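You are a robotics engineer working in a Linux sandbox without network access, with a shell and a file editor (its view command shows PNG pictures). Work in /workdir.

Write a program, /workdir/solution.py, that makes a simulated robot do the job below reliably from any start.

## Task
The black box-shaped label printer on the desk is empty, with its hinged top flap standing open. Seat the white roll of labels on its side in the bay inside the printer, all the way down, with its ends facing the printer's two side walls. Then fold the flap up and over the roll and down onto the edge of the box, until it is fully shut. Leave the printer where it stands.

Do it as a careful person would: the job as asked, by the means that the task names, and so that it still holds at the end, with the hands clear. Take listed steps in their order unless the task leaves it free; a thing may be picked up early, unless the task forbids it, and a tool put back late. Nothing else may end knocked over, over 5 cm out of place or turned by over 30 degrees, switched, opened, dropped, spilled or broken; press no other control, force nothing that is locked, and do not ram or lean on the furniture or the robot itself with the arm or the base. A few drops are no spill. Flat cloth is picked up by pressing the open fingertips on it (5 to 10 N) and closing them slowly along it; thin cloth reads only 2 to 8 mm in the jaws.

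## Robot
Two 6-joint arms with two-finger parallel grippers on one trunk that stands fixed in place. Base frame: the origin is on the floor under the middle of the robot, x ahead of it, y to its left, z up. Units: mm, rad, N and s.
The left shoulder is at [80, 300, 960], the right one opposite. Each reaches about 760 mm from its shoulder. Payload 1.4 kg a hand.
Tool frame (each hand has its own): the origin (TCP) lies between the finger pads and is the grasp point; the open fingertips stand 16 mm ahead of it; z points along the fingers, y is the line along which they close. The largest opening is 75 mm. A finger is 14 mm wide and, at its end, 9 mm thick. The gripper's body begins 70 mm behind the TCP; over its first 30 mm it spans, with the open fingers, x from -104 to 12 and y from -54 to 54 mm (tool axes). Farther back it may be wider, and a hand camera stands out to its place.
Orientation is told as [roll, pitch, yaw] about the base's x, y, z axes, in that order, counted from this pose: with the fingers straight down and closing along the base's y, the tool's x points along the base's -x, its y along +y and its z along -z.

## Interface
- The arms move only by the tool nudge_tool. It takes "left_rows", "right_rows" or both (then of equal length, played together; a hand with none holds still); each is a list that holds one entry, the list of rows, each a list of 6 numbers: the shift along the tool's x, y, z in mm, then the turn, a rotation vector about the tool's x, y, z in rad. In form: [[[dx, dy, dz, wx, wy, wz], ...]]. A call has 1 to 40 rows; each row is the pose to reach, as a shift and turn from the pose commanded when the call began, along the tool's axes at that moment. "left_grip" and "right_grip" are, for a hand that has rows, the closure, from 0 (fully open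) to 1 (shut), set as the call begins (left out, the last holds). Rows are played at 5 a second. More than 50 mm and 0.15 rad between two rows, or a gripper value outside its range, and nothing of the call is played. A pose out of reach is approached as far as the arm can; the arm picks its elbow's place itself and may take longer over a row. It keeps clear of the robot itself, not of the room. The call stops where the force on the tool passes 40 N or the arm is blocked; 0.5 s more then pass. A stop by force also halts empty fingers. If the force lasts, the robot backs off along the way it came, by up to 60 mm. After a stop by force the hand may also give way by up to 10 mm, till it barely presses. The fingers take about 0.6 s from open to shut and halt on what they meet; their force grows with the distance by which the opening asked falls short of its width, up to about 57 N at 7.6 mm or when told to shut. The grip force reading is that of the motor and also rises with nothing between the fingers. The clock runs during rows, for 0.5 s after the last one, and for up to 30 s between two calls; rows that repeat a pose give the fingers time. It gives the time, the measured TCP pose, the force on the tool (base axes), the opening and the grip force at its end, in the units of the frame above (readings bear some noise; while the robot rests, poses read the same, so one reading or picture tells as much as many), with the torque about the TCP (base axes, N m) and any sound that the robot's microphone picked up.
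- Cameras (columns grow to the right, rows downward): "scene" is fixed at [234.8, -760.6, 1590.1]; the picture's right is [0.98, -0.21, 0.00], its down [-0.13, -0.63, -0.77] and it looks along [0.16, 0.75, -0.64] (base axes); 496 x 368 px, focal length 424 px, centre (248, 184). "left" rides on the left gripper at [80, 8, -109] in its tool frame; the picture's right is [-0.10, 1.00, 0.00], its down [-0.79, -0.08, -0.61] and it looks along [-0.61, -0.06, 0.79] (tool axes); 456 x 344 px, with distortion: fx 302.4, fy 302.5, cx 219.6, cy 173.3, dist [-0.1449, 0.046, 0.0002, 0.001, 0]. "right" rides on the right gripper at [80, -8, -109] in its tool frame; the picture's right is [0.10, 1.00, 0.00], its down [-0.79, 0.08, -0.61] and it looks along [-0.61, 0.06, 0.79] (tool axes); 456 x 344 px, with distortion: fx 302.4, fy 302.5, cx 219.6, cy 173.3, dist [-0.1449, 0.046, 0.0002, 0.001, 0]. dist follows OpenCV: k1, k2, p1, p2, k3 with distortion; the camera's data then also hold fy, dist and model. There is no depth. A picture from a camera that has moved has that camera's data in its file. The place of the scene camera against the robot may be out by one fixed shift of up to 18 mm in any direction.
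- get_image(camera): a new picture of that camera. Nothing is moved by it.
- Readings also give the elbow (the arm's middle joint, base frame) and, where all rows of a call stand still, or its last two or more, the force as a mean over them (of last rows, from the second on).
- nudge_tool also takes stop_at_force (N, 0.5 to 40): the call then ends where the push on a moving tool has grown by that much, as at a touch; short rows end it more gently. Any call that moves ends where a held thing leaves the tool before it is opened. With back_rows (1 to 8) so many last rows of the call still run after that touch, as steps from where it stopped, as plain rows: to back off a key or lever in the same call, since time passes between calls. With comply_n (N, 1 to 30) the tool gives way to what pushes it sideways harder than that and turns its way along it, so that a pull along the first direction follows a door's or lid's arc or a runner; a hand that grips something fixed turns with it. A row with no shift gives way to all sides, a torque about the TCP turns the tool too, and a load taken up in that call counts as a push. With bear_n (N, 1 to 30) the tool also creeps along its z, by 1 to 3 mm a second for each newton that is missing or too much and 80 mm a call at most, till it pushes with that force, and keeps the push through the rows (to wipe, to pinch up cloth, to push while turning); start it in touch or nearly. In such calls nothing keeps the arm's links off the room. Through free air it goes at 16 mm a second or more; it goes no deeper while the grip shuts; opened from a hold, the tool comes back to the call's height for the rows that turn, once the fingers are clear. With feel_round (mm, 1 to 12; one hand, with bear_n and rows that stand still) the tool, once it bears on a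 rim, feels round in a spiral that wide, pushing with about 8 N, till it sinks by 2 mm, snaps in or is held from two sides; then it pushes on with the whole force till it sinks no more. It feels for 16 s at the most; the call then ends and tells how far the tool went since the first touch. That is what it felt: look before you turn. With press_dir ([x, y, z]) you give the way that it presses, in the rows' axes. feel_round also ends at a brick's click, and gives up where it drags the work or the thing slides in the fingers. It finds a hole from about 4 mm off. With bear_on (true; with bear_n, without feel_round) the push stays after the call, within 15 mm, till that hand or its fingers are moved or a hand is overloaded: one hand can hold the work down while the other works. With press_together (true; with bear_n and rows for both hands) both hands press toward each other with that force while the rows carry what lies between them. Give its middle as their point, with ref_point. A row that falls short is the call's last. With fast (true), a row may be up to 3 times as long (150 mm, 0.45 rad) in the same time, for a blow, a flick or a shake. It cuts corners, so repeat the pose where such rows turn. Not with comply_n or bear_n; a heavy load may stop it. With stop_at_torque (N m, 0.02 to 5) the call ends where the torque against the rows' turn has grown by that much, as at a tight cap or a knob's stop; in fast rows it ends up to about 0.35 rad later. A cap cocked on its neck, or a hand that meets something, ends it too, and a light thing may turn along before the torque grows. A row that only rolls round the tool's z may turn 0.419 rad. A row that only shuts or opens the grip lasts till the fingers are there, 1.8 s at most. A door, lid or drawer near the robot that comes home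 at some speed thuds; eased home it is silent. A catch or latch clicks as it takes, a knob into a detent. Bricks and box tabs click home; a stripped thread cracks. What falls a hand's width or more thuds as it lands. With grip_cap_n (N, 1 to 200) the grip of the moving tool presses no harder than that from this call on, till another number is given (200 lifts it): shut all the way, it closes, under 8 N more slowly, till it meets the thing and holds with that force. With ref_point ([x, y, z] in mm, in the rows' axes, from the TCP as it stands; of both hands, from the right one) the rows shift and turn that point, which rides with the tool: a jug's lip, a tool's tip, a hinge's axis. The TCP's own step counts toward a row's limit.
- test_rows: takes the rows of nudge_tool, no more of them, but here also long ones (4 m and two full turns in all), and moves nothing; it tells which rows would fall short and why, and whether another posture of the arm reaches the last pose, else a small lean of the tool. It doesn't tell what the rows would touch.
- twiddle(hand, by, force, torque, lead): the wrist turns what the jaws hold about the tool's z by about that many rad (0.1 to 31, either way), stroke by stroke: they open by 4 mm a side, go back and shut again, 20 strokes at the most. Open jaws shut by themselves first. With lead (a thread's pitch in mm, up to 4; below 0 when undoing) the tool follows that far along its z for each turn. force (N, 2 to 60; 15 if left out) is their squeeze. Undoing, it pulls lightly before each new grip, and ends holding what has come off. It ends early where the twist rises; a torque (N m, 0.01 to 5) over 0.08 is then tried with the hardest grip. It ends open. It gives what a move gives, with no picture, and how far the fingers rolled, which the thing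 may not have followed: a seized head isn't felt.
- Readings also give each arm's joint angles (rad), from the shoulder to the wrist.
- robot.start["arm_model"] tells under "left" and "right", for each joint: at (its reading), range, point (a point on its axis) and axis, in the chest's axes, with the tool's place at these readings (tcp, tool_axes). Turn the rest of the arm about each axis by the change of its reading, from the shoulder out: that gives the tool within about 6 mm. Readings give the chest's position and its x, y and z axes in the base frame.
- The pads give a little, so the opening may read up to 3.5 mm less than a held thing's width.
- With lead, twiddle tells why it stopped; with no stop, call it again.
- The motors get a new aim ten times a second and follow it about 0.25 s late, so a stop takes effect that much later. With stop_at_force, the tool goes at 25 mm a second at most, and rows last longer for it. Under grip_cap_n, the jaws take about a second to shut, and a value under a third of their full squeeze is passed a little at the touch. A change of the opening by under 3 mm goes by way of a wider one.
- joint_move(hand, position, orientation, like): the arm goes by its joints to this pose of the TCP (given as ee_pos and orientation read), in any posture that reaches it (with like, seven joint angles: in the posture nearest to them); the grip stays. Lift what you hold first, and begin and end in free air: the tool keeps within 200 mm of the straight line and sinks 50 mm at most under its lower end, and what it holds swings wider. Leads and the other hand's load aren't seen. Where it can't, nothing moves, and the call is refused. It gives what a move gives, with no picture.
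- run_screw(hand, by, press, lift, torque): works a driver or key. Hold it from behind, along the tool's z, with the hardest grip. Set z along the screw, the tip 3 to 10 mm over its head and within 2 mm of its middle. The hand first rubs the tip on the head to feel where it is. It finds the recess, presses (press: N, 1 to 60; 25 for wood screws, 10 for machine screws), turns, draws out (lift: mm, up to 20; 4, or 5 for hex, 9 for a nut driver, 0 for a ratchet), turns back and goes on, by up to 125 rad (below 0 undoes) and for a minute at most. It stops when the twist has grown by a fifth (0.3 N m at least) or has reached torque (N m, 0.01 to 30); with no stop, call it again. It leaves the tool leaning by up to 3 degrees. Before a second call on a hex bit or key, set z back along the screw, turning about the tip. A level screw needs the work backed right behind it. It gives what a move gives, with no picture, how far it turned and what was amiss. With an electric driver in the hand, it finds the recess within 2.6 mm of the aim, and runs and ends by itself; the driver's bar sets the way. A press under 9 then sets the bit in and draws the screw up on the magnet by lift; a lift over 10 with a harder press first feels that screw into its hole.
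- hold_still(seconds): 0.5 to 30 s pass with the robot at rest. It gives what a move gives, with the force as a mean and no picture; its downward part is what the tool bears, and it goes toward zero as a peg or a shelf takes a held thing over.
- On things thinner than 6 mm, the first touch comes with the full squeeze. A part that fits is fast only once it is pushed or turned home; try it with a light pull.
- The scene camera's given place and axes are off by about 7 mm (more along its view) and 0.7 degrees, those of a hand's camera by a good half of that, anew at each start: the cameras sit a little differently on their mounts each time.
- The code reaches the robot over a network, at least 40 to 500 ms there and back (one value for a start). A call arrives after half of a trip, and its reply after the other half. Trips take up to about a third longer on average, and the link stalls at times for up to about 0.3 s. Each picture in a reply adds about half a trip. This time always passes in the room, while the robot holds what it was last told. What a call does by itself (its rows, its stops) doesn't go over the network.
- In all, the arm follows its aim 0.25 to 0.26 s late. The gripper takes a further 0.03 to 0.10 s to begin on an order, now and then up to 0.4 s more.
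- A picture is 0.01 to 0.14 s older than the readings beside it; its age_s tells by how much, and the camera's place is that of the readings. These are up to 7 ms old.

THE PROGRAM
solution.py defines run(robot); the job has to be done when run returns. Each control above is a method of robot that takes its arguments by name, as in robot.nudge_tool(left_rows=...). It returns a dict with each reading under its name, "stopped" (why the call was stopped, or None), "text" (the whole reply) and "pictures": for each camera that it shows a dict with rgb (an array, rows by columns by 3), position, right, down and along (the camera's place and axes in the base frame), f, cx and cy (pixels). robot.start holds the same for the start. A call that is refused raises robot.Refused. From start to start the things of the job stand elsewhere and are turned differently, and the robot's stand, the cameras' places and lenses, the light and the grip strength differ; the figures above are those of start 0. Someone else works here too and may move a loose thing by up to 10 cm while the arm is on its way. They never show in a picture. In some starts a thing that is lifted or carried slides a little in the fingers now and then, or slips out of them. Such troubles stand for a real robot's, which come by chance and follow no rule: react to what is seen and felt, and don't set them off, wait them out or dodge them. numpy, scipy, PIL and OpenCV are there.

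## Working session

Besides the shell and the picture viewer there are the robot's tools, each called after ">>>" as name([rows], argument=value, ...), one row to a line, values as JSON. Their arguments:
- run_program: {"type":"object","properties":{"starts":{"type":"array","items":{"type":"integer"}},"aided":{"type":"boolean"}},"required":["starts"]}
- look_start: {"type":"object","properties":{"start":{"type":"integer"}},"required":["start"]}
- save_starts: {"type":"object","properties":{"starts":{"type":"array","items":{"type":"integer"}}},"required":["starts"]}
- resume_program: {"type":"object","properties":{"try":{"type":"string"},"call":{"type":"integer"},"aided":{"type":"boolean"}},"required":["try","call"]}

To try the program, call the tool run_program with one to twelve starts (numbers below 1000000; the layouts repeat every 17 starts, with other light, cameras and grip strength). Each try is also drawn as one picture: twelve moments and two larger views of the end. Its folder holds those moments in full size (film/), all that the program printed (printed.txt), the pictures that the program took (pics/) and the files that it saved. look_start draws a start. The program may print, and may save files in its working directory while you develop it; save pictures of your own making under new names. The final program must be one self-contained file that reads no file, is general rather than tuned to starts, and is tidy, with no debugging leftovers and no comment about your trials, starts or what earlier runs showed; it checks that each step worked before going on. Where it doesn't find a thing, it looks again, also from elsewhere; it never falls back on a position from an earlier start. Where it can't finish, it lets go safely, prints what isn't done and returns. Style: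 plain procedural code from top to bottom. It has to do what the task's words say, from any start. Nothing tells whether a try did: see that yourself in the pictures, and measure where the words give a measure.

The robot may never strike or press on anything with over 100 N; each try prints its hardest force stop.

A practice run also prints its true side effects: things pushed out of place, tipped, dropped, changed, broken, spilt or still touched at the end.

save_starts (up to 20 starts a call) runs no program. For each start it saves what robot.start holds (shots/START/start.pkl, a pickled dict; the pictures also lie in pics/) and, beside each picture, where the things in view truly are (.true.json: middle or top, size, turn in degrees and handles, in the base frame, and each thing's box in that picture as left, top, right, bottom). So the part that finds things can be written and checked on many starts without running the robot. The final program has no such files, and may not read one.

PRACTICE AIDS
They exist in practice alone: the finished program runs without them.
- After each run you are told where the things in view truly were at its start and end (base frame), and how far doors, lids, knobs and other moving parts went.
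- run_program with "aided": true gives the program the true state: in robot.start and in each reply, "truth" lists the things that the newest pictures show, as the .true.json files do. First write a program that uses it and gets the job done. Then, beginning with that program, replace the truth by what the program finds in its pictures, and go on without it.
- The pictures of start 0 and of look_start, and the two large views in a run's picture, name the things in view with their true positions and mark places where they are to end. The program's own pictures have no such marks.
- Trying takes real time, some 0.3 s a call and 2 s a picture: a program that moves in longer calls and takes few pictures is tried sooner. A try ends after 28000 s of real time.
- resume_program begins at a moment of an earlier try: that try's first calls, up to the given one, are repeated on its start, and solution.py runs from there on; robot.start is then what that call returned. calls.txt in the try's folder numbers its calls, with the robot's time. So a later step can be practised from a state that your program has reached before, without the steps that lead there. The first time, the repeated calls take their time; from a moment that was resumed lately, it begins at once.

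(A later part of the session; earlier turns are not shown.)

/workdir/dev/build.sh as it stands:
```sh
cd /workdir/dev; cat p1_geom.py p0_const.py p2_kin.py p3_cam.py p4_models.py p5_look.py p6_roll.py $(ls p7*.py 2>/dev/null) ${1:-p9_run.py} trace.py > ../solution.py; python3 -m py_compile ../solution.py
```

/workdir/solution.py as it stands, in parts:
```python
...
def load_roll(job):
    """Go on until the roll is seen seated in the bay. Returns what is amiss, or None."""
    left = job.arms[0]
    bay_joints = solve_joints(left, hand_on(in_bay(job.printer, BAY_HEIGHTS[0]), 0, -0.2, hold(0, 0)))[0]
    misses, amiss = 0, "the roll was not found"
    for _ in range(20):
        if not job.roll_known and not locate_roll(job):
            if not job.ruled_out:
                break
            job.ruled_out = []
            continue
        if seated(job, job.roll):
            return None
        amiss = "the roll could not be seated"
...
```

>>> run_program(starts=[1003,1004,1005,1006,1007,1008,1009,1010,1011,1012,1013,1014], aided=false)

```text
start 1003: the program ran to its end; ended at 259 s after 95 calls; force stops 0; side effects: none; picture: runs/027_start1003/film.png
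truly, at the start (base frame, mm): label roll middle [493.0, -307.0, 785.0], turned 100.0 degrees; label printer roll bay top [535.0, 80.0, 758.0], turned -90.0 degrees; label printer lid middle [643.0, 80.0, 906.0], turned to 100.0 degrees (shut 0.0, open 100.0); label printer middle [508.0, 80.0, 787.0], turned -90.0 degrees; label feed button middle [418.0, 52.0, 790.0], slid to -0.0 (shut 0.0, open 2.0); middle desk drawer middle [500.0, 175.0, 654.0], slid to 0.0 (shut 0.0, open 320.0); right desk drawer middle [500.0, -454.0, 654.0], slid to 0.0 (shut 0.0, open 320.0); rubber stamp middle [650.0, -600.0, 789.0], turned -55.0 degrees; number pad clear key middle [724.0, 391.0, 761.0], slid to -0.0 (shut 0.0, open 2.0); mouse middle [760.0, 240.0, 766.0], turned -90.0 degrees; number pad zero key middle [744.0, 410.0, 761.0], slid to -0.0 (shut 0.0, open 2.0); ink pad middle [675.0, -700.0, 758.0], turned -90.0 degrees; left mouse button middle [790.0, 253.0, 767.0], slid to -0.0 (shut 0.0, open 1.0); right mouse button middle [790.0, 227.0, 767.0], slid to -0.0 (shut 0.0, open 1.0); enter key middle [765.0, 474.0, 761.0], slid to -0.0 (shut 0.0, open 2.0); notebook middle [720.0, -460.0, 756.0], turned -99.0 degrees
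truly, at the end (base frame, mm): label roll middle [539.0, 78.0, 793.0], turned -90.0 degrees; label printer lid middle [512.0, 80.0, 857.0], turned to -0.0 degrees (shut 0.0, open 100.0); label feed button middle [418.0, 52.0, 790.0], slid to -0.0 (shut 0.0, open 2.0); label printer middle [508.0, 80.0, 787.0], turned -90.0 degrees; right desk drawer middle [500.0, -454.0, 654.0], slid to 0.0 (shut 0.0, open 320.0); middle desk drawer middle [500.0, 175.0, 654.0], slid to 0.0 (shut 0.0, open 320.0)
truly, parts that move: label printer lid turns from 0 (shut) to 100 (open) degrees: 100 at the start, -0 to 100 on the way, -0 at the end; label feed button slides from 0 (shut) to 2 (open) mm: -0 at the start, -0 to -0 on the way, -0 at the end; middle desk drawer slides from 0 (shut) to 320 (open) mm: 0 at the start, 0 to 0 on the way, 0 at the end; right desk drawer slides from 0 (shut) to 320 (open) mm: 0 at the start, 0 to 0 on the way, 0 at the end; number pad clear key slides from 0 (shut) to 2 (open) mm: -0 at the start, -0 to -0 on the way, -0 at the end; number pad zero key slides from 0 (shut) to 2 (open) mm: -0 at the start, -0 to -0 on the way, -0 at the end; left mouse button slides from 0 (shut) to 1 (open) mm: -0 at the start, -0 to -0 on the way, -0 at the end; right mouse button slides from 0 (shut) to 1 (open) mm: -0 at the start, -0 to -0 on the way, -0 at the end
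Done: the roll is seated and the lid is shut.

start 1004: the program ran to its end; ended at 238 s after 91 calls; force stops 0; side effects: none; picture: runs/027_start1004/film.png
truly, at the start (base frame, mm): label roll middle [431.0, -152.0, 785.0], turned 135.0 degrees; label printer roll bay top [535.0, 130.0, 758.0], turned -90.0 degrees; label printer lid middle [643.0, 130.0, 906.0], turned to 100.0 degrees (shut 0.0, open 100.0); label printer middle [508.0, 130.0, 787.0], turned -90.0 degrees; label feed button middle [418.0, 102.0, 790.0], slid to -0.0 (shut 0.0, open 2.0); middle desk drawer middle [500.0, 225.0, 654.0], slid to 0.0 (shut 0.0, open 320.0); right desk drawer middle [500.0, -404.0, 654.0], slid to 0.0 (shut 0.0, open 320.0); whiteboard eraser middle [710.0, 175.0, 764.0], turned -66.0 degrees; notebook middle [720.0, -410.0, 756.0], turned -99.0 degrees; rubber stamp middle [650.0, -550.0, 789.0], turned -55.0 degrees; label printer cord middle [682.0, 79.0, 760.0]; stapler arm middle [766.0, -211.0, 791.0], turned to -0.0 degrees (shut 0.0, open 9.0); stapler middle [765.0, -210.0, 766.0], turned -62.0 degrees; left arrow key middle [724.0, 565.0, 761.0], slid to -0.0 (shut 0.0, open 2.0); mug middle [720.0, -20.0, 797.0], turned -120.0 degrees
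truly, at the end (base frame, mm): label roll middle [538.0, 128.0, 793.0], turned -90.0 degrees; label printer lid middle [512.0, 130.0, 857.0], turned to -0.0 degrees (shut 0.0, open 100.0); label feed button middle [418.0, 102.0, 790.0], slid to -0.0 (shut 0.0, open 2.0); label printer middle [508.0, 130.0, 787.0], turned -90.0 degrees; right desk drawer middle [500.0, -404.0, 654.0], slid to 0.0 (shut 0.0, open 320.0); middle desk drawer middle [500.0, 225.0, 654.0], slid to 0.0 (shut 0.0, open 320.0)
truly, parts that move: label printer lid turns from 0 (shut) to 100 (open) degrees: 100 at the start, -0 to 100 on the way, -0 at the end; label feed button slides from 0 (shut) to 2 (open) mm: -0 at the start, -0 to -0 on the way, -0 at the end; middle desk drawer slides from 0 (shut) to 320 (open) mm: 0 at the start, 0 to 0 on the way, 0 at the end; right desk drawer slides from 0 (shut) to 320 (open) mm: 0 at the start, 0 to 0 on the way, 0 at the end; stapler arm turns from 0 (shut) to 9 (open) degrees: -0 at the start, -0 to -0 on the way, -0 at the end; left arrow key slides from 0 (shut) to 2 (open) mm: -0 at the start, -0 to -0 on the way, -0 at the end; number pad plus key slides from 0 (shut) to 2 (open) mm: -0 at the start, -0 to -0 on the way, -0 at the end; number pad clear key slides from 0 (shut) to 2 (open) mm: -0 at the start, -0 to -0 on the way, -0 at the end
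Done: the roll is seated and the lid is shut.

start 1005: the program ran to its end; ended at 293 s after 110 calls; force stops 0; side effects: none; picture: runs/027_start1005/film.png
truly, at the start (base frame, mm): label roll middle [423.0, -141.0, 785.0], turned -161.0 degrees; label printer roll bay top [535.0, 180.0, 758.0], turned -90.0 degrees; label printer lid middle [643.0, 180.0, 906.0], turned to 100.0 degrees (shut 0.0, open 100.0); label feed button middle [418.0, 152.0, 790.0], slid to -0.0 (shut 0.0, open 2.0); label printer middle [508.0, 180.0, 787.0], turned -90.0 degrees; right desk drawer middle [500.0, -354.0, 654.0], slid to 0.0 (shut 0.0, open 320.0); middle desk drawer middle [500.0, 275.0, 654.0], slid to 0.0 (shut 0.0, open 320.0); rubber stamp middle [650.0, -500.0, 789.0], turned -55.0 degrees; whiteboard eraser middle [710.0, 225.0, 764.0], turned -66.0 degrees; notebook middle [720.0, -360.0, 756.0], turned -99.0 degrees; label printer cord middle [682.0, 129.0, 760.0]; mouse middle [760.0, 340.0, 766.0], turned -90.0 degrees; stapler arm middle [766.0, -161.0, 791.0], turned to -0.0 degrees (shut 0.0, open 9.0); number pad clear key middle [724.0, 491.0, 761.0], slid to -0.0 (shut 0.0, open 2.0); stapler middle [765.0, -160.0, 766.0], turned -62.0 degrees; right mouse button middle [790.0, 327.0, 767.0], slid to -0.0 (shut 0.0, open 1.0)
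truly, at the end (base frame, mm): label roll middle [540.0, 179.0, 793.0], turned -90.0 degrees; label printer roll bay top [535.0, 180.0, 758.0], turned -90.0 degrees; label printer lid middle [512.0, 180.0, 857.0], turned to -0.0 degrees (shut 0.0, open 100.0); label printer middle [508.0, 180.0, 787.0], turned -90.0 degrees; right desk drawer middle [500.0, -354.0, 654.0], slid to 0.0 (shut 0.0, open 320.0); middle desk drawer middle [500.0, 275.0, 654.0], slid to 0.0 (shut 0.0, open 320.0)
truly, parts that move: label printer lid turns from 0 (shut) to 100 (open) degrees: 100 at the start, -0 to 100 on the way, -0 at the end; label feed button slides from 0 (shut) to 2 (open) mm: -0 at the start, -0 to -0 on the way, -0 at the end; right desk drawer slides from 0 (shut) to 320 (open) mm: 0 at the start, 0 to 0 on the way, 0 at the end; middle desk drawer slides from 0 (shut) to 320 (open) mm: 0 at the start, 0 to 0 on the way, 0 at the end; stapler arm turns from 0 (shut) to 9 (open) degrees: -0 at the start, -0 to -0 on the way, -0 at the end; number pad clear key slides from 0 (shut) to 2 (open) mm: -0 at the start, -0 to -0 on the way, -0 at the end; right mouse button slides from 0 (shut) to 1 (open) mm: -0 at the start, -0 to -0 on the way, -0 at the end; number pad plus key slides from 0 (shut) to 2 (open) mm: -0 at the start, -0 to -0 on the way, -0 at the end
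Done: the roll is seated and the lid is shut.

start 1006: the program ran to its end; ended at 1354 s after 500 calls; force stops 0; side effects: none; picture: runs/027_start1006/film.png
truly, at the start (base frame, mm): label roll middle [546.0, -181.0, 785.0], turned -61.0 degrees; label printer lid middle [643.0, 80.0, 906.0], turned to 100.0 degrees (shut 0.0, open 100.0); label printer middle [508.0, 80.0, 787.0], turned -90.0 degrees; middle desk drawer middle [500.0, 175.0, 654.0], slid to 0.0 (shut 0.0, open 320.0); right desk drawer middle [500.0, -454.0, 654.0], slid to 0.0 (shut 0.0, open 320.0); number pad clear key middle [724.0, 391.0, 761.0], slid to -0.0 (shut 0.0, open 2.0); number pad plus key middle [744.0, 362.0, 761.0], slid to -0.0 (shut 0.0, open 2.0); mouse middle [760.0, 240.0, 766.0], turned -90.0 degrees; number pad dot key middle [744.0, 381.0, 761.0], slid to -0.0 (shut 0.0, open 2.0); whiteboard eraser middle [710.0, 125.0, 764.0], turned -66.0 degrees; right arrow key middle [724.0, 456.0, 761.0], slid to -0.0 (shut 0.0, open 2.0); notebook middle [720.0, -460.0, 756.0], turned -99.0 degrees; stapler arm middle [766.0, -261.0, 791.0], turned to -0.0 degrees (shut 0.0, open 9.0); number pad zero key middle [744.0, 410.0, 761.0], slid to -0.0 (shut 0.0, open 2.0); number pad dash key middle [765.0, 362.0, 761.0], slid to -0.0 (shut 0.0, open 2.0); number pad three key middle [765.0, 381.0, 761.0], slid to -0.0 (shut 0.0, open 2.0)
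truly, at the end (base frame, mm): label roll middle [445.0, -124.0, 785.0], turned 29.0 degrees; label printer roll bay top [535.0, 80.0, 758.0], turned -90.0 degrees; label printer lid middle [643.0, 80.0, 906.0], turned to 100.0 degrees (shut 0.0, open 100.0); label feed button middle [418.0, 52.0, 790.0], slid to -0.0 (shut 0.0, open 2.0); label printer middle [508.0, 80.0, 787.0], turned -90.0 degrees; right desk drawer middle [500.0, -454.0, 654.0], slid to 0.0 (shut 0.0, open 320.0); middle desk drawer middle [500.0, 175.0, 654.0], slid to 0.0 (shut 0.0, open 320.0)
truly, parts that move: label printer lid turns from 0 (shut) to 100 (open) degrees: 100 at the start, 100 to 100 on the way, 100 at the end; middle desk drawer slides from 0 (shut) to 320 (open) mm: 0 at the start, 0 to 0 on the way, 0 at the end; right desk drawer slides from 0 (shut) to 320 (open) mm: 0 at the start, 0 to 0 on the way, 0 at the end; number pad clear key slides from 0 (shut) to 2 (open) mm: -0 at the start, -0 to -0 on the way, -0 at the end; number pad plus key slides from 0 (shut) to 2 (open) mm: -0 at the start, -0 to -0 on the way, -0 at the end; number pad dot key slides from 0 (shut) to 2 (open) mm: -0 at the start, -0 to -0 on the way, -0 at the end; right arrow key slides from 0 (shut) to 2 (open) mm: -0 at the start, -0 to -0 on the way, -0 at the end; stapler arm turns from 0 (shut) to 9 (open) degrees: -0 at the start, -0 to -0 on the way, -0 at the end
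Not done: the roll could not be seated, so the lid is left open.

start 1007: the program ran to its end; ended at 262 s after 97 calls; force stops 0; side effects: none; picture: runs/027_start1007/film.png
truly, at the start (base frame, mm): label roll middle [601.0, -143.0, 785.0], turned 117.0 degrees; label printer roll bay top [585.0, 130.0, 758.0], turned -90.0 degrees; label printer lid middle [693.0, 130.0, 906.0], turned to 100.0 degrees (shut 0.0, open 100.0); label feed button middle [468.0, 102.0, 790.0], slid to -0.0 (shut 0.0, open 2.0); label printer middle [558.0, 130.0, 787.0], turned -90.0 degrees; middle desk drawer middle [550.0, 225.0, 654.0], slid to 0.0 (shut 0.0, open 320.0); right desk drawer middle [550.0, -404.0, 654.0], slid to 0.0 (shut 0.0, open 320.0); whiteboard eraser middle [760.0, 175.0, 764.0], turned -66.0 degrees; notebook middle [770.0, -410.0, 756.0], turned -99.0 degrees; mouse middle [810.0, 290.0, 766.0], turned -90.0 degrees; label printer cord middle [732.0, 79.0, 760.0]; number pad clear key middle [774.0, 441.0, 761.0], slid to -0.0 (shut 0.0, open 2.0); number pad plus key middle [794.0, 412.0, 761.0], slid to -0.0 (shut 0.0, open 2.0); stapler arm middle [816.0, -211.0, 791.0], turned to -0.0 degrees (shut 0.0, open 9.0); number pad zero key middle [794.0, 460.0, 761.0], slid to -0.0 (shut 0.0, open 2.0)
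truly, at the end (base frame, mm): label roll middle [588.0, 130.0, 793.0], turned 90.0 degrees; label printer lid middle [562.0, 130.0, 857.0], turned to -0.0 degrees (shut 0.0, open 100.0); label feed button middle [468.0, 102.0, 790.0], slid to -0.0 (shut 0.0, open 2.0); label printer middle [558.0, 130.0, 787.0], turned -90.0 degrees; middle desk drawer middle [550.0, 225.0, 654.0], slid to 0.0 (shut 0.0, open 320.0); right desk drawer middle [550.0, -404.0, 654.0], slid to 0.0 (shut 0.0, open 320.0)
truly, parts that move: label printer lid turns from 0 (shut) to 100 (open) degrees: 100 at the start, -0 to 100 on the way, -0 at the end; label feed button slides from 0 (shut) to 2 (open) mm: -0 at the start, -0 to -0 on the way, -0 at the end; middle desk drawer slides from 0 (shut) to 320 (open) mm: 0 at the start, 0 to 0 on the way, 0 at the end; right desk drawer slides from 0 (shut) to 320 (open) mm: 0 at the start, 0 to 0 on the way, 0 at the end; number pad clear key slides from 0 (shut) to 2 (open) mm: -0 at the start, -0 to -0 on the way, -0 at the end; number pad plus key slides from 0 (shut) to 2 (open) mm: -0 at the start, -0 to -0 on the way, -0 at the end; stapler arm turns from 0 (shut) to 9 (open) degrees: -0 at the start, -0 to -0 on the way, -0 at the end; number pad zero key slides from 0 (shut) to 2 (open) mm: -0 at the start, -0 to -0 on the way, -0 at the end
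Done: the roll is seated and the lid is shut.

start 1008: the program ran to its end; ended at 297 s after 102 calls; force stops 0; side effects: none; picture: runs/027_start1008/film.png
truly, at the start (base frame, mm): label roll middle [450.0, -151.0, 785.0], turned -17.0 degrees; label printer roll bay top [485.0, 180.0, 758.0], turned -90.0 degrees; label printer lid middle [593.0, 180.0, 906.0], turned to 100.0 degrees (shut 0.0, open 100.0); label printer middle [458.0, 180.0, 787.0], turned -90.0 degrees; label feed button middle [368.0, 152.0, 790.0], slid to -0.0 (shut 0.0, open 2.0); whiteboard eraser middle [660.0, 225.0, 764.0], turned -66.0 degrees; rubber stamp middle [600.0, -500.0, 789.0], turned -55.0 degrees; notebook middle [670.0, -360.0, 756.0], turned -99.0 degrees; mouse middle [710.0, 340.0, 766.0], turned -90.0 degrees; stapler arm middle [716.0, -161.0, 791.0], turned to -0.0 degrees (shut 0.0, open 9.0); stapler middle [715.0, -160.0, 766.0], turned -62.0 degrees; ink pad middle [625.0, -600.0, 758.0], turned -90.0 degrees; mug middle [670.0, 30.0, 797.0], turned -120.0 degrees; right arrow key middle [674.0, 556.0, 761.0], slid to -0.0 (shut 0.0, open 2.0); down arrow key middle [674.0, 576.0, 761.0], slid to -0.0 (shut 0.0, open 2.0); right shift key middle [694.0, 559.0, 761.0], slid to -0.0 (shut 0.0, open 2.0)
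truly, at the end (base frame, mm): label roll middle [487.0, 177.0, 793.0], turned 90.0 degrees; label printer lid middle [462.0, 180.0, 857.0], turned to -0.0 degrees (shut 0.0, open 100.0); label feed button middle [368.0, 152.0, 790.0], slid to -0.0 (shut 0.0, open 2.0); label printer middle [458.0, 180.0, 787.0], turned -90.0 degrees; right desk drawer middle [450.0, -354.0, 654.0], slid to 0.0 (shut 0.0, open 320.0); middle desk drawer middle [450.0, 275.0, 654.0], slid to 0.0 (shut 0.0, open 320.0); rubber stamp middle [600.0, -500.0, 789.0], turned -55.0 degrees
truly, parts that move: label printer lid turns from 0 (shut) to 100 (open) degrees: 100 at the start, -0 to 100 on the way, -0 at the end; label feed button slides from 0 (shut) to 2 (open) mm: -0 at the start, -0 to -0 on the way, -0 at the end; stapler arm turns from 0 (shut) to 9 (open) degrees: -0 at the start, -0 to -0 on the way, -0 at the end; right arrow key slides from 0 (shut) to 2 (open) mm: -0 at the start, -0 to -0 on the way, -0 at the end; down arrow key slides from 0 (shut) to 2 (open) mm: -0 at the start, -0 to -0 on the way, -0 at the end; right shift key slides from 0 (shut) to 2 (open) mm: -0 at the start, -0 to -0 on the way, -0 at the end; middle desk drawer slides from 0 (shut) to 320 (open) mm: 0 at the start, 0 to 0 on the way, 0 at the end; right desk drawer slides from 0 (shut) to 320 (open) mm: 0 at the start, 0 to 0 on the way, 0 at the end
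Done: the roll is seated and the lid is shut.

start 1009: the program ran to its end; ended at 278 s after 100 calls; force stops 0; side effects: none; picture: runs/027_start1009/film.png
truly, at the start (base frame, mm): label roll middle [493.0, -19.0, 785.0], turned -43.0 degrees; label printer roll bay top [585.0, 180.0, 758.0], turned -90.0 degrees; label printer lid middle [693.0, 180.0, 906.0], turned to 100.0 degrees (shut 0.0, open 100.0); label feed button middle [468.0, 152.0, 790.0], slid to -0.0 (shut 0.0, open 2.0); label printer middle [558.0, 180.0, 787.0], turned -90.0 degrees; middle desk drawer middle [550.0, 275.0, 654.0], slid to 0.0 (shut 0.0, open 320.0); right desk drawer middle [550.0, -354.0, 654.0], slid to 0.0 (shut 0.0, open 320.0); whiteboard eraser middle [760.0, 225.0, 764.0], turned -66.0 degrees; label printer cord middle [732.0, 129.0, 760.0]; notebook middle [770.0, -360.0, 756.0], turned -99.0 degrees; mouse middle [810.0, 340.0, 766.0], turned -90.0 degrees; stapler arm middle [816.0, -161.0, 791.0], turned to -0.0 degrees (shut 0.0, open 9.0)
truly, at the end (base frame, mm): label roll middle [590.0, 178.0, 793.0], turned -90.0 degrees; label printer roll bay top [585.0, 180.0, 758.0], turned -90.0 degrees; label printer lid middle [562.0, 180.0, 857.0], turned to -0.0 degrees (shut 0.0, open 100.0); label printer middle [558.0, 180.0, 787.0], turned -90.0 degrees; right desk drawer middle [550.0, -354.0, 654.0], slid to 0.0 (shut 0.0, open 320.0); middle desk drawer middle [550.0, 275.0, 654.0], slid to 0.0 (shut 0.0, open 320.0)
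truly, parts that move: label printer lid turns from 0 (shut) to 100 (open) degrees: 100 at the start, -0 to 100 on the way, -0 at the end; label feed button slides from 0 (shut) to 2 (open) mm: -0 at the start, -0 to -0 on the way, -0 at the end; middle desk drawer slides from 0 (shut) to 320 (open) mm: 0 at the start, 0 to 0 on the way, 0 at the end; right desk drawer slides from 0 (shut) to 320 (open) mm: 0 at the start, 0 to 0 on the way, 0 at the end; stapler arm turns from 0 (shut) to 9 (open) degrees: -0 at the start, -0 to -0 on the way, -0 at the end; right mouse button slides from 0 (shut) to 1 (open) mm: -0 at the start, -0 to -0 on the way, -0 at the end; left mouse button slides from 0 (shut) to 1 (open) mm: -0 at the start, -0 to -0 on the way, -0 at the end; number pad dash key slides from 0 (shut) to 2 (open) mm: -0 at the start, -0 to -0 on the way, -0 at the end
Done: the roll is seated and the lid is shut.

start 1010: the program ran to its end; ended at 243 s after 90 calls; force stops 0; side effects: none; picture: runs/027_start1010/film.png
truly, at the start (base frame, mm): label roll middle [437.0, -133.0, 785.0], turned -127.0 degrees; label printer roll bay top [535.0, 130.0, 758.0], turned -90.0 degrees; label printer lid middle [643.0, 130.0, 906.0], turned to 100.0 degrees (shut 0.0, open 100.0); label printer middle [508.0, 130.0, 787.0], turned -90.0 degrees; label feed button middle [418.0, 102.0, 790.0], slid to -0.0 (shut 0.0, open 2.0); middle desk drawer middle [500.0, 225.0, 654.0], slid to 0.0 (shut 0.0, open 320.0); right desk drawer middle [500.0, -404.0, 654.0], slid to 0.0 (shut 0.0, open 320.0); whiteboard eraser middle [710.0, 175.0, 764.0], turned -66.0 degrees; notebook middle [720.0, -410.0, 756.0], turned -99.0 degrees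; mouse middle [760.0, 290.0, 766.0], turned -90.0 degrees; rubber stamp middle [650.0, -550.0, 789.0], turned -55.0 degrees; number pad clear key middle [724.0, 441.0, 761.0], slid to -0.0 (shut 0.0, open 2.0); label printer cord middle [682.0, 79.0, 760.0]; number pad plus key middle [744.0, 412.0, 761.0], slid to -0.0 (shut 0.0, open 2.0); stapler middle [765.0, -210.0, 766.0], turned -62.0 degrees; left mouse button middle [790.0, 303.0, 767.0], slid to -0.0 (shut 0.0, open 1.0)
truly, at the end (base frame, mm): label roll middle [540.0, 130.0, 793.0], turned 90.0 degrees; label printer lid middle [512.0, 130.0, 857.0], turned to -0.0 degrees (shut 0.0, open 100.0); label feed button middle [418.0, 102.0, 790.0], slid to -0.0 (shut 0.0, open 2.0); label printer middle [508.0, 130.0, 787.0], turned -90.0 degrees; right desk drawer middle [500.0, -404.0, 654.0], slid to 0.0 (shut 0.0, open 320.0); middle desk drawer middle [500.0, 225.0, 654.0], slid to 0.0 (shut 0.0, open 320.0)
truly, parts that move: label printer lid turns from 0 (shut) to 100 (open) degrees: 100 at the start, -0 to 100 on the way, -0 at the end; label feed button slides from 0 (shut) to 2 (open) mm: -0 at the start, -0 to -0 on the way, -0 at the end; middle desk drawer slides from 0 (shut) to 320 (open) mm: 0 at the start, 0 to 0 on the way, 0 at the end; right desk drawer slides from 0 (shut) to 320 (open) mm: 0 at the start, 0 to 0 on the way, 0 at the end; number pad clear key slides from 0 (shut) to 2 (open) mm: -0 at the start, -0 to -0 on the way, -0 at the end; number pad plus key slides from 0 (shut) to 2 (open) mm: -0 at the start, -0 to -0 on the way, -0 at the end; left mouse button slides from 0 (shut) to 1 (open) mm: -0 at the start, -0 to -0 on the way, -0 at the end; stapler arm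 turns from 0 (shut) to 9 (open) degrees: -0 at the start, -0 to -0 on the way, -0 at the end
Done: the roll is seated and the lid is shut.

start 1011: the program ran to its end; ended at 320 s after 122 calls; force stops 0; side effects: none; picture: runs/027_start1011/film.png
truly, at the start (base frame, mm): label roll middle [492.0, -188.0, 785.0], turned 88.0 degrees; label printer roll bay top [535.0, 130.0, 758.0], turned -90.0 degrees; label printer lid middle [643.0, 130.0, 906.0], turned to 100.0 degrees (shut 0.0, open 100.0); label printer middle [508.0, 130.0, 787.0], turned -90.0 degrees; label feed button middle [418.0, 102.0, 790.0], slid to -0.0 (shut 0.0, open 2.0); middle desk drawer middle [500.0, 225.0, 654.0], slid to 0.0 (shut 0.0, open 320.0); right desk drawer middle [500.0, -404.0, 654.0], slid to 0.0 (shut 0.0, open 320.0); whiteboard eraser middle [710.0, 175.0, 764.0], turned -66.0 degrees; notebook middle [720.0, -410.0, 756.0], turned -99.0 degrees; rubber stamp middle [650.0, -550.0, 789.0], turned -55.0 degrees; mouse middle [760.0, 290.0, 766.0], turned -90.0 degrees; number pad clear key middle [724.0, 441.0, 761.0], slid to -0.0 (shut 0.0, open 2.0); label printer cord middle [682.0, 79.0, 760.0]; number pad plus key middle [744.0, 412.0, 761.0], slid to -0.0 (shut 0.0, open 2.0); number pad dot key middle [744.0, 431.0, 761.0], slid to -0.0 (shut 0.0, open 2.0); number pad zero key middle [744.0, 460.0, 761.0], slid to -0.0 (shut 0.0, open 2.0)
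truly, at the end (base frame, mm): label roll middle [540.0, 130.0, 793.0], turned 90.0 degrees; label printer lid middle [512.0, 130.0, 857.0], turned to -0.0 degrees (shut 0.0, open 100.0); label feed button middle [418.0, 102.0, 790.0], slid to -0.0 (shut 0.0, open 2.0); label printer middle [508.0, 130.0, 787.0], turned -90.0 degrees; right desk drawer middle [500.0, -404.0, 654.0], slid to 0.0 (shut 0.0, open 320.0); middle desk drawer middle [500.0, 225.0, 654.0], slid to 0.0 (shut 0.0, open 320.0)
truly, parts that move: label printer lid turns from 0 (shut) to 100 (open) degrees: 100 at the start, -0 to 100 on the way, -0 at the end; label feed button slides from 0 (shut) to 2 (open) mm: -0 at the start, -0 to -0 on the way, -0 at the end; middle desk drawer slides from 0 (shut) to 320 (open) mm: 0 at the start, 0 to 0 on the way, 0 at the end; right desk drawer slides from 0 (shut) to 320 (open) mm: 0 at the start, 0 to 0 on the way, 0 at the end; number pad clear key slides from 0 (shut) to 2 (open) mm: -0 at the start, -0 to -0 on the way, -0 at the end; number pad plus key slides from 0 (shut) to 2 (open) mm: -0 at the start, -0 to -0 on the way, -0 at the end; number pad dot key slides from 0 (shut) to 2 (open) mm: -0 at the start, -0 to -0 on the way, -0 at the end; number pad zero key slides from 0 (shut) to 2 (open) mm: -0 at the start, -0 to -0 on the way, -0 at the end
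Done: the roll is seated and the lid is shut.

start 1012: the program ran to its end; ended at 249 s after 91 calls; force stops 0; side effects: none; picture: runs/027_start1012/film.png
truly, at the start (base frame, mm): label roll middle [566.0, -41.0, 785.0], turned -156.0 degrees; label printer roll bay top [585.0, 130.0, 758.0], turned -90.0 degrees; label printer lid middle [693.0, 130.0, 906.0], turned to 100.0 degrees (shut 0.0, open 100.0); label feed button middle [468.0, 102.0, 790.0], slid to -0.0 (shut 0.0, open 2.0); label printer middle [558.0, 130.0, 787.0], turned -90.0 degrees; middle desk drawer middle [550.0, 225.0, 654.0], slid to 0.0 (shut 0.0, open 320.0); right desk drawer middle [550.0, -404.0, 654.0], slid to 0.0 (shut 0.0, open 320.0); whiteboard eraser middle [760.0, 175.0, 764.0], turned -66.0 degrees; rubber stamp middle [700.0, -550.0, 789.0], turned -55.0 degrees; notebook middle [770.0, -410.0, 756.0], turned -99.0 degrees; mouse middle [810.0, 290.0, 766.0], turned -90.0 degrees; number pad clear key middle [774.0, 441.0, 761.0], slid to -0.0 (shut 0.0, open 2.0); label printer cord middle [732.0, 79.0, 760.0]; stapler arm middle [816.0, -211.0, 791.0], turned to -0.0 degrees (shut 0.0, open 9.0); stapler middle [815.0, -210.0, 766.0], turned -62.0 degrees
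truly, at the end (base frame, mm): label roll middle [588.0, 130.0, 793.0], turned 90.0 degrees; label printer lid middle [562.0, 130.0, 857.0], turned to -0.0 degrees (shut 0.0, open 100.0); label feed button middle [468.0, 102.0, 790.0], slid to -0.0 (shut 0.0, open 2.0); label printer middle [558.0, 130.0, 787.0], turned -90.0 degrees; middle desk drawer middle [550.0, 225.0, 654.0], slid to 0.0 (shut 0.0, open 320.0); right desk drawer middle [550.0, -404.0, 654.0], slid to 0.0 (shut 0.0, open 320.0)
truly, parts that move: label printer lid turns from 0 (shut) to 100 (open) degrees: 100 at the start, -0 to 100 on the way, -0 at the end; label feed button slides from 0 (shut) to 2 (open) mm: -0 at the start, -0 to -0 on the way, -0 at the end; middle desk drawer slides from 0 (shut) to 320 (open) mm: 0 at the start, 0 to 0 on the way, 0 at the end; right desk drawer slides from 0 (shut) to 320 (open) mm: 0 at the start, 0 to 0 on the way, 0 at the end; number pad clear key slides from 0 (shut) to 2 (open) mm: -0 at the start, -0 to -0 on the way, -0 at the end; stapler arm turns from 0 (shut) to 9 (open) degrees: -0 at the start, -0 to -0 on the way, -0 at the end; right mouse button slides from 0 (shut) to 1 (open) mm: -0 at the start, -0 to -0 on the way, -0 at the end; left mouse button slides from 0 (shut) to 1 (open) mm: -0 at the start, -0 to -0 on the way, -0 at the end
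Done: the roll is seated and the lid is shut.

start 1013: the program ran to its end; ended at 268 s after 98 calls; force stops 0; side effects: none; picture: runs/027_start1013/film.png
truly, at the start (base frame, mm): label roll middle [421.0, -234.0, 785.0], turned -157.0 degrees; label printer roll bay top [535.0, 80.0, 758.0], turned -90.0 degrees; label printer lid middle [643.0, 80.0, 906.0], turned to 100.0 degrees (shut 0.0, open 100.0); label printer middle [508.0, 80.0, 787.0], turned -90.0 degrees; middle desk drawer middle [500.0, 175.0, 654.0], slid to 0.0 (shut 0.0, open 320.0); right desk drawer middle [500.0, -454.0, 654.0], slid to 0.0 (shut 0.0, open 320.0); mouse middle [760.0, 240.0, 766.0], turned -90.0 degrees; whiteboard eraser middle [710.0, 125.0, 764.0], turned -66.0 degrees; notebook middle [720.0, -460.0, 756.0], turned -99.0 degrees; stapler arm middle [766.0, -261.0, 791.0], turned to -0.0 degrees (shut 0.0, open 9.0); stapler middle [765.0, -260.0, 766.0], turned -62.0 degrees; rubber stamp middle [650.0, -600.0, 789.0], turned -55.0 degrees; label printer cord middle [682.0, 29.0, 760.0]; mug middle [720.0, -70.0, 797.0], turned -120.0 degrees
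truly, at the end (base frame, mm): label roll middle [538.0, 79.0, 793.0], turned -90.0 degrees; label printer lid middle [512.0, 80.0, 857.0], turned to -0.0 degrees (shut 0.0, open 100.0); label feed button middle [418.0, 52.0, 790.0], slid to -0.0 (shut 0.0, open 2.0); label printer middle [508.0, 80.0, 787.0], turned -90.0 degrees; right desk drawer middle [500.0, -454.0, 654.0], slid to 0.0 (shut 0.0, open 320.0); middle desk drawer middle [500.0, 175.0, 654.0], slid to 0.0 (shut 0.0, open 320.0)
truly, parts that move: label printer lid turns from 0 (shut) to 100 (open) degrees: 100 at the start, -0 to 100 on the way, -0 at the end; middle desk drawer slides from 0 (shut) to 320 (open) mm: 0 at the start, 0 to 0 on the way, 0 at the end; right desk drawer slides from 0 (shut) to 320 (open) mm: 0 at the start, 0 to 0 on the way, 0 at the end; stapler arm turns from 0 (shut) to 9 (open) degrees: -0 at the start, -0 to -0 on the way, -0 at the end; label feed button slides from 0 (shut) to 2 (open) mm: -0 at the start, -0 to -0 on the way, -0 at the end; right mouse button slides from 0 (shut) to 1 (open) mm: -0 at the start, -0 to -0 on the way, -0 at the end; left mouse button slides from 0 (shut) to 1 (open) mm: -0 at the start, -0 to -0 on the way, -0 at the end; number pad clear key slides from 0 (shut) to 2 (open) mm: -0 at the start, -0 to -0 on the way, -0 at the end
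Done: the roll is seated and the lid is shut.

start 1014: the program ran to its end; ended at 448 s after 178 calls; force stops 0; side effects: none; picture: runs/027_start1014/film.png
truly, at the start (base frame, mm): label roll middle [470.0, -133.0, 785.0], turned 146.0 degrees; label printer roll bay top [585.0, 130.0, 758.0], turned -90.0 degrees; label printer lid middle [693.0, 130.0, 906.0], turned to 100.0 degrees (shut 0.0, open 100.0); label feed button middle [468.0, 102.0, 790.0], slid to -0.0 (shut 0.0, open 2.0); label printer middle [558.0, 130.0, 787.0], turned -90.0 degrees; middle desk drawer middle [550.0, 225.0, 654.0], slid to 0.0 (shut 0.0, open 320.0); right desk drawer middle [550.0, -404.0, 654.0], slid to 0.0 (shut 0.0, open 320.0); whiteboard eraser middle [760.0, 175.0, 764.0], turned -66.0 degrees; notebook middle [770.0, -410.0, 756.0], turned -99.0 degrees; mouse middle [810.0, 290.0, 766.0], turned -90.0 degrees; label printer cord middle [732.0, 79.0, 760.0]; number pad clear key middle [774.0, 441.0, 761.0], slid to -0.0 (shut 0.0, open 2.0); number pad plus key middle [794.0, 412.0, 761.0], slid to -0.0 (shut 0.0, open 2.0); stapler arm middle [816.0, -211.0, 791.0], turned to -0.0 degrees (shut 0.0, open 9.0); stapler middle [815.0, -210.0, 766.0], turned -62.0 degrees
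truly, at the end (base frame, mm): label roll middle [590.0, 126.0, 793.0], turned 90.0 degrees; label printer roll bay top [585.0, 130.0, 758.0], turned -90.0 degrees; label printer lid middle [562.0, 130.0, 857.0], turned to -0.0 degrees (shut 0.0, open 100.0); label feed button middle [468.0, 102.0, 790.0], slid to -0.0 (shut 0.0, open 2.0); label printer middle [558.0, 130.0, 787.0], turned -90.0 degrees; right desk drawer middle [550.0, -404.0, 654.0], slid to 0.0 (shut 0.0, open 320.0); middle desk drawer middle [550.0, 225.0, 654.0], slid to 0.0 (shut 0.0, open 320.0)
truly, parts that move: label printer lid turns from 0 (shut) to 100 (open) degrees: 100 at the start, -0 to 100 on the way, -0 at the end; label feed button slides from 0 (shut) to 2 (open) mm: -0 at the start, -0 to -0 on the way, -0 at the end; middle desk drawer slides from 0 (shut) to 320 (open) mm: 0 at the start, 0 to 0 on the way, 0 at the end; right desk drawer slides from 0 (shut) to 320 (open) mm: 0 at the start, 0 to 0 on the way, 0 at the end; number pad clear key slides from 0 (shut) to 2 (open) mm: -0 at the start, -0 to -0 on the way, -0 at the end; number pad plus key slides from 0 (shut) to 2 (open) mm: -0 at the start, -0 to -0 on the way, -0 at the end; stapler arm turns from 0 (shut) to 9 (open) degrees: -0 at the start, -0 to -0 on the way, -0 at the end; right mouse button slides from 0 (shut) to 1 (open) mm: -0 at the start, -0 to -0 on the way, -0 at the end
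Done: the roll is seated and the lid is shut.
```

View /workdir/runs/027_start1006/film.png

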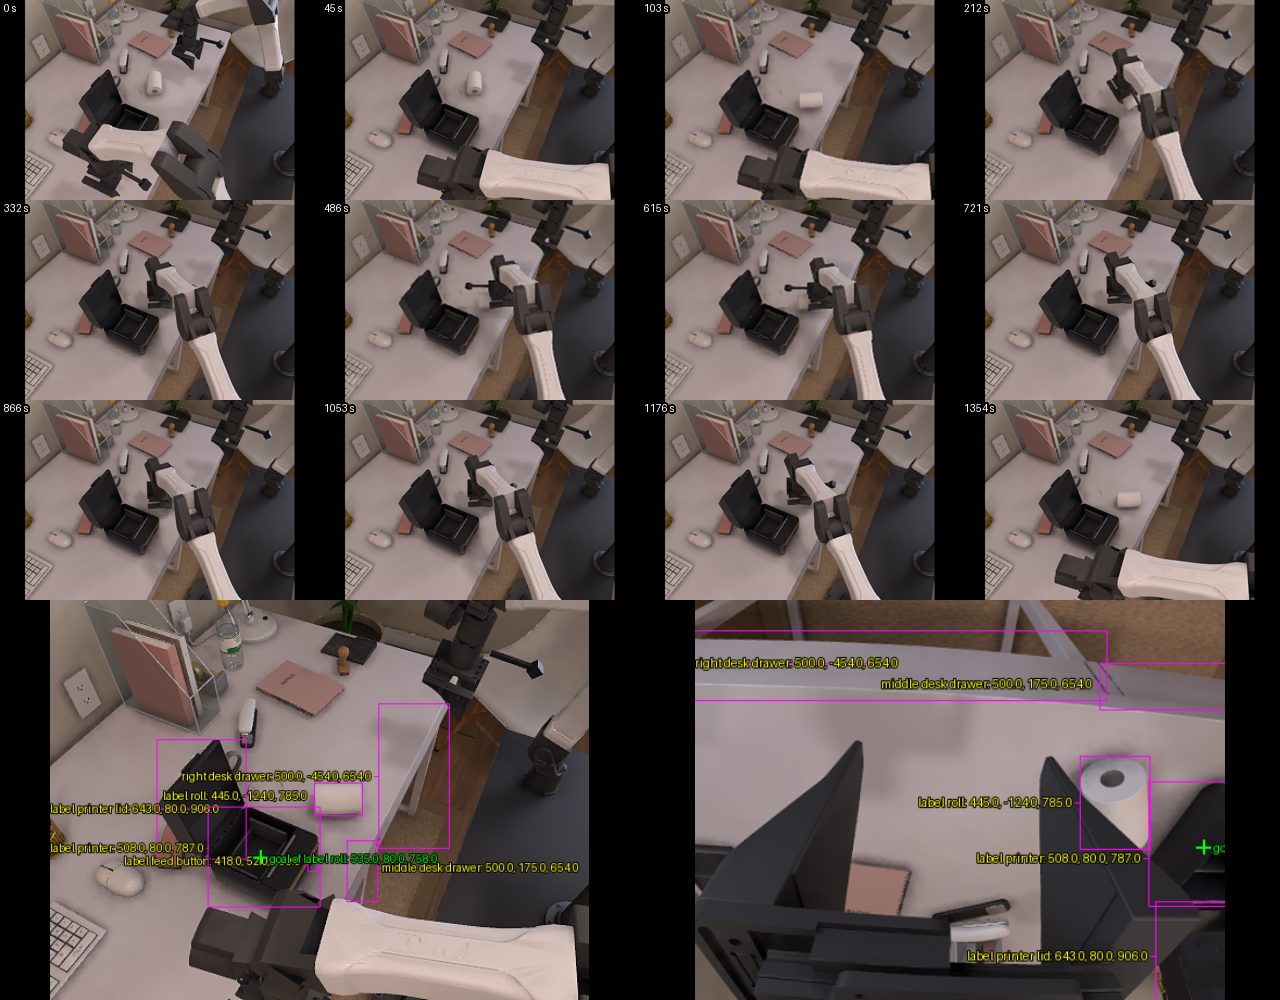

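```bash
cd /workdir; ls runs/027_start1006 | head; sed -n 1,90p runs/027_start1006/calls.txt | cut -c1-150
```

```text
calls.txt
film
film.png
pics
printed.txt
solution.py
1 0.8 s joint_move
2 3.6 s nudge_tool
3 6.9 s nudge_tool
4 7.0 s get_image
5 7.8 s joint_move
6 10.6 s nudge_tool
7 13.9 s nudge_tool
8 14.0 s get_image
9 14.2 s get_image
10 20.4 s nudge_tool
11 20.4 s get_image
12 24.1 s nudge_tool
13 24.1 s get_image
14 29.6 s nudge_tool
15 34.9 s nudge_tool
16 35.0 s get_image
17 39.0 s nudge_tool
18 39.1 s get_image
19 44.7 s nudge_tool
20 44.8 s get_image
21 45.5 s get_image
22 60.5 s nudge_tool
23 60.5 s get_image
24 63.3 s nudge_tool
25 65.0 s nudge_tool
26 66.8 s nudge_tool
27 66.9 s get_image
28 69.2 s nudge_tool
29 71.4 s nudge_tool
30 71.5 s get_image
31 73.3 s nudge_tool
32 75.7 s nudge_tool
33 75.8 s get_image
34 82.1 s nudge_tool
35 86.8 s nudge_tool
36 86.9 s get_image
37 89.0 s nudge_tool
38 91.4 s nudge_tool
39 94.0 s nudge_tool
40 96.2 s nudge_tool
41 98.6 s nudge_tool
42 103.0 s nudge_tool
43 108.3 s nudge_tool
44 108.3 s get_image
45 111.1 s nudge_tool
46 112.9 s nudge_tool
47 114.7 s nudge_tool
48 114.8 s get_image
49 117.0 s nudge_tool
50 119.2 s nudge_tool
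51 119.3 s get_image
52 121.2 s nudge_tool
53 123.5 s nudge_tool
54 123.6 s get_image
55 123.7 s get_image
56 140.5 s nudge_tool
57 145.9 s nudge_tool
58 151.2 s nudge_tool
59 151.3 s get_image
60 153.4 s nudge_tool
61 155.2 s nudge_tool
62 157.6 s nudge_tool
63 159.3 s nudge_tool
64 161.6 s nudge_tool
65 163.9 s nudge_tool
66 169.1 s nudge_tool
67 174.1 s nudge_tool
68 174.2 s get_image
69 177.1 s nudge_tool
70 178.9 s nudge_tool
71 180.7 s nudge_tool
72 180.7 s get_image
73 183.0 s nudge_tool
74 185.2 s nudge_tool
75 185.3 s get_image
76 187.1 s nudge_tool
77 189.5 s nudge_tool
78 189.6 s get_image
79 189.7 s get_image
80 211.6 s nudge_tool
81 217.1 s nudge_tool
82 222.5 s nudge_tool
83 222.6 s get_image
84 224.7 s nudge_tool
85 226.5 s nudge_tool
86 228.3 s nudge_tool
87 230.7 s nudge_tool
88 232.4 s nudge_tool
89 234.6 s nudge_tool
90 237.0 s nudge_tool
```

```bash
cd /workdir/dev; cat > t6_run.py <<'E'

_plan=plan_seating
def plan_seating(job,arm):
    import pickle
    r=_plan(job,arm)
    if r is None:
        pickle.dump({k:(v if k!='reply' else {a:b for a,b in v.items() if a not in('pictures','truth')}) for k,v in vars(job).items() if k!='robot'},open('job.pkl','wb'))
        raise SystemExit
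    return r
E
cat p9_run.py t6_run.py > /tmp/t.py; sh build.sh /tmp/t.py; sed -i 's/    for _ in range(20):/    for _ in range(4):/' ../solution.py
```

```text
(no output)
```

>>> run_program(starts=[1006], aided=true)

```text
start 1006: the program ran to its end; ended at 220 s after 88 calls; force stops 0; side effects: none; picture: runs/028_start1006/film.png
truly, at the start (base frame, mm): label roll middle [546.0, -181.0, 785.0], turned -61.0 degrees; label printer lid middle [643.0, 80.0, 906.0], turned to 100.0 degrees (shut 0.0, open 100.0); label printer middle [508.0, 80.0, 787.0], turned -90.0 degrees; middle desk drawer middle [500.0, 175.0, 654.0], slid to 0.0 (shut 0.0, open 320.0); right desk drawer middle [500.0, -454.0, 654.0], slid to 0.0 (shut 0.0, open 320.0); number pad clear key middle [724.0, 391.0, 761.0], slid to -0.0 (shut 0.0, open 2.0); number pad plus key middle [744.0, 362.0, 761.0], slid to -0.0 (shut 0.0, open 2.0); mouse middle [760.0, 240.0, 766.0], turned -90.0 degrees; number pad dot key middle [744.0, 381.0, 761.0], slid to -0.0 (shut 0.0, open 2.0); whiteboard eraser middle [710.0, 125.0, 764.0], turned -66.0 degrees; right arrow key middle [724.0, 456.0, 761.0], slid to -0.0 (shut 0.0, open 2.0); notebook middle [720.0, -460.0, 756.0], turned -99.0 degrees; stapler arm middle [766.0, -261.0, 791.0], turned to -0.0 degrees (shut 0.0, open 9.0); number pad zero key middle [744.0, 410.0, 761.0], slid to -0.0 (shut 0.0, open 2.0); number pad dash key middle [765.0, 362.0, 761.0], slid to -0.0 (shut 0.0, open 2.0); number pad three key middle [765.0, 381.0, 761.0], slid to -0.0 (shut 0.0, open 2.0)
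truly, at the end (base frame, mm): label roll middle [441.0, -118.0, 785.0], turned 29.0 degrees; label printer roll bay top [535.0, 80.0, 758.0], turned -90.0 degrees; label printer lid middle [643.0, 80.0, 906.0], turned to 100.0 degrees (shut 0.0, open 100.0); label feed button middle [418.0, 52.0, 790.0], slid to -0.0 (shut 0.0, open 2.0); label printer middle [508.0, 80.0, 787.0], turned -90.0 degrees; right desk drawer middle [500.0, -454.0, 654.0], slid to 0.0 (shut 0.0, open 320.0); middle desk drawer middle [500.0, 175.0, 654.0], slid to 0.0 (shut 0.0, open 320.0)
truly, parts that move: label printer lid turns from 0 (shut) to 100 (open) degrees: 100 at the start, 100 to 100 on the way, 100 at the end; middle desk drawer slides from 0 (shut) to 320 (open) mm: 0 at the start, 0 to 0 on the way, 0 at the end; right desk drawer slides from 0 (shut) to 320 (open) mm: 0 at the start, 0 to 0 on the way, 0 at the end; number pad clear key slides from 0 (shut) to 2 (open) mm: -0 at the start, -0 to -0 on the way, -0 at the end; number pad plus key slides from 0 (shut) to 2 (open) mm: -0 at the start, -0 to -0 on the way, -0 at the end; number pad dot key slides from 0 (shut) to 2 (open) mm: -0 at the start, -0 to -0 on the way, -0 at the end; right arrow key slides from 0 (shut) to 2 (open) mm: -0 at the start, -0 to -0 on the way, -0 at the end; stapler arm turns from 0 (shut) to 9 (open) degrees: -0 at the start, -0 to -0 on the way, -0 at the end
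Not done: the roll could not be seated, so the lid is left open.
```

```bash
cd /workdir; python3 dev/dg.py '028*'; grep -E "calibrate|carry|plan|stage|held" runs/028_start1006/trace.txt | cut -c1-220
```

```text
028_start1006: P.82 P.91 P.75 P.82 P.88 R.84 #21stager Rr.83 Rr.77 #29Hr0.78(-4,1,-0°) #32carryr Rl.86 Rl.11 R.83 #47stager Rr.83 Rr.89 #54Hr0.90(-4,-2,-0°) #57carryr Rl.87 Rl.85 #72Hl0.86(-1,1,0°) P.87 #76planl #76carryl #76stagel #76carryl #83llag45
  20.1 #11 calibrate - printer=[529.28 83.61 0.01] left=[-0.40 -0.12 -0.00 -0.05 1.49 -0.92 2.39] right=[0.00 0.00 0.00 0.00 0.00 0.00 0.00]
  23.6 #13 calibrate - printer=[530.36 82.12 0.01] left=[-0.37 -0.13 -0.00 0.45 0.73 -1.12 2.42] right=[0.00 0.00 0.00 0.00 0.00 0.00 0.00]
  34.3 #16 calibrate - printer=[531.28 82.72 0.02] left=[-0.48 -0.03 -0.00 0.33 0.72 -1.12 2.35] right=[0.15 0.28 -0.00 0.34 -0.29 0.59 -0.23]
  38.4 #18 calibrate - printer=[530.98 82.51 0.02] left=[-0.44 -0.06 0.00 0.37 0.72 -1.12 2.36] right=[0.13 0.23 0.00 0.39 -0.16 0.42 -0.54]
  43.7 #21 stage r total=0.66 spot=(-100.0 -200.0 35.0 yaw 30.0 up 0.0)
  65.1 #29 held r fit=[sh 0.78 n 94] held=(-3.8 1.1 0.9 yaw -0.1 up -0.2)
  69.4 #32 held r fit=[sh 0.73 n 88] held=(-3.8 0.3 1.0 yaw -0.2 up -0.3)
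  69.4 #32 carry r levels=[np.int64(0), np.int64(0), np.int64(0), np.int64(0), np.int64(0), np.int64(0), np.int64(0), np.int64(0), np.int64(0), np.int64(0), np.int64(0), np.int64(0), np.int64(0), np.int64(1), np.int64(1)
  79.7 #35 held r fit=[sh 0.86 n 88] held=(-3.9 0.1 0.9 yaw -0.1 up -0.8)
 109.6 #47 stage r total=0.66 spot=(-100.0 -200.0 35.0 yaw 30.0 up 0.0)
 128.5 #54 held r fit=[sh 0.90 n 91] held=(-4.3 0.1 -2.2 yaw -0.2 up -0.3)
 132.8 #57 held r fit=[sh 0.90 n 85] held=(-4.3 0.3 -2.2 yaw -0.2 up -0.3)
 132.8 #57 carry r levels=[np.int64(0), np.int64(0), np.int64(0), np.int64(0), np.int64(0), np.int64(0), np.int64(0), np.int64(0), np.int64(0), np.int64(0), np.int64(0), np.int64(0), np.int64(0), np.int64(0), np.int64(0)
 139.8 #59 held r fit=[sh 0.86 n 85] held=(-4.4 0.1 -2.2 yaw -0.1 up -0.6)
 168.3 #72 held l fit=[sh 0.86 n 98] held=(-0.7 0.6 1.3 yaw 0.2 up 0.0)
 172.7 #75 held l fit=[sh 0.85 n 88] held=(-0.7 -0.1 0.6 yaw 0.2 up 0.0)
 172.7 #76 plan l plan=(0, array([0.14, 0.14, 0.14, 0.14]))
 172.7 #76 carry l levels=[np.int64(1), np.int64(1), np.int64(1), np.int64(2), np.int64(5), np.int64(5), np.int64(5), np.int64(5), np.int64(5), np.int64(5), np.int64(2), np.int64(5), np.int64(5), np.int64(5), np.int64(5)
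 172.7 #76 stage l total=0.80 spot=(-100.0 -200.0 35.0 yaw 30.0 up 0.0)
 172.7 #76 carry l levels=[np.int64(0), np.int64(1), np.int64(1), np.int64(1), np.int64(1), np.int64(1), np.int64(1), np.int64(1), np.int64(1), np.int64(0), np.int64(0), np.int64(0), np.int64(0), np.int64(0), np.int64(0)
 198.0 #80 held l fit=[sh 0.69 n 89] held=(-0.5 -0.0 0.4 yaw 0.1 up 0.7)
```

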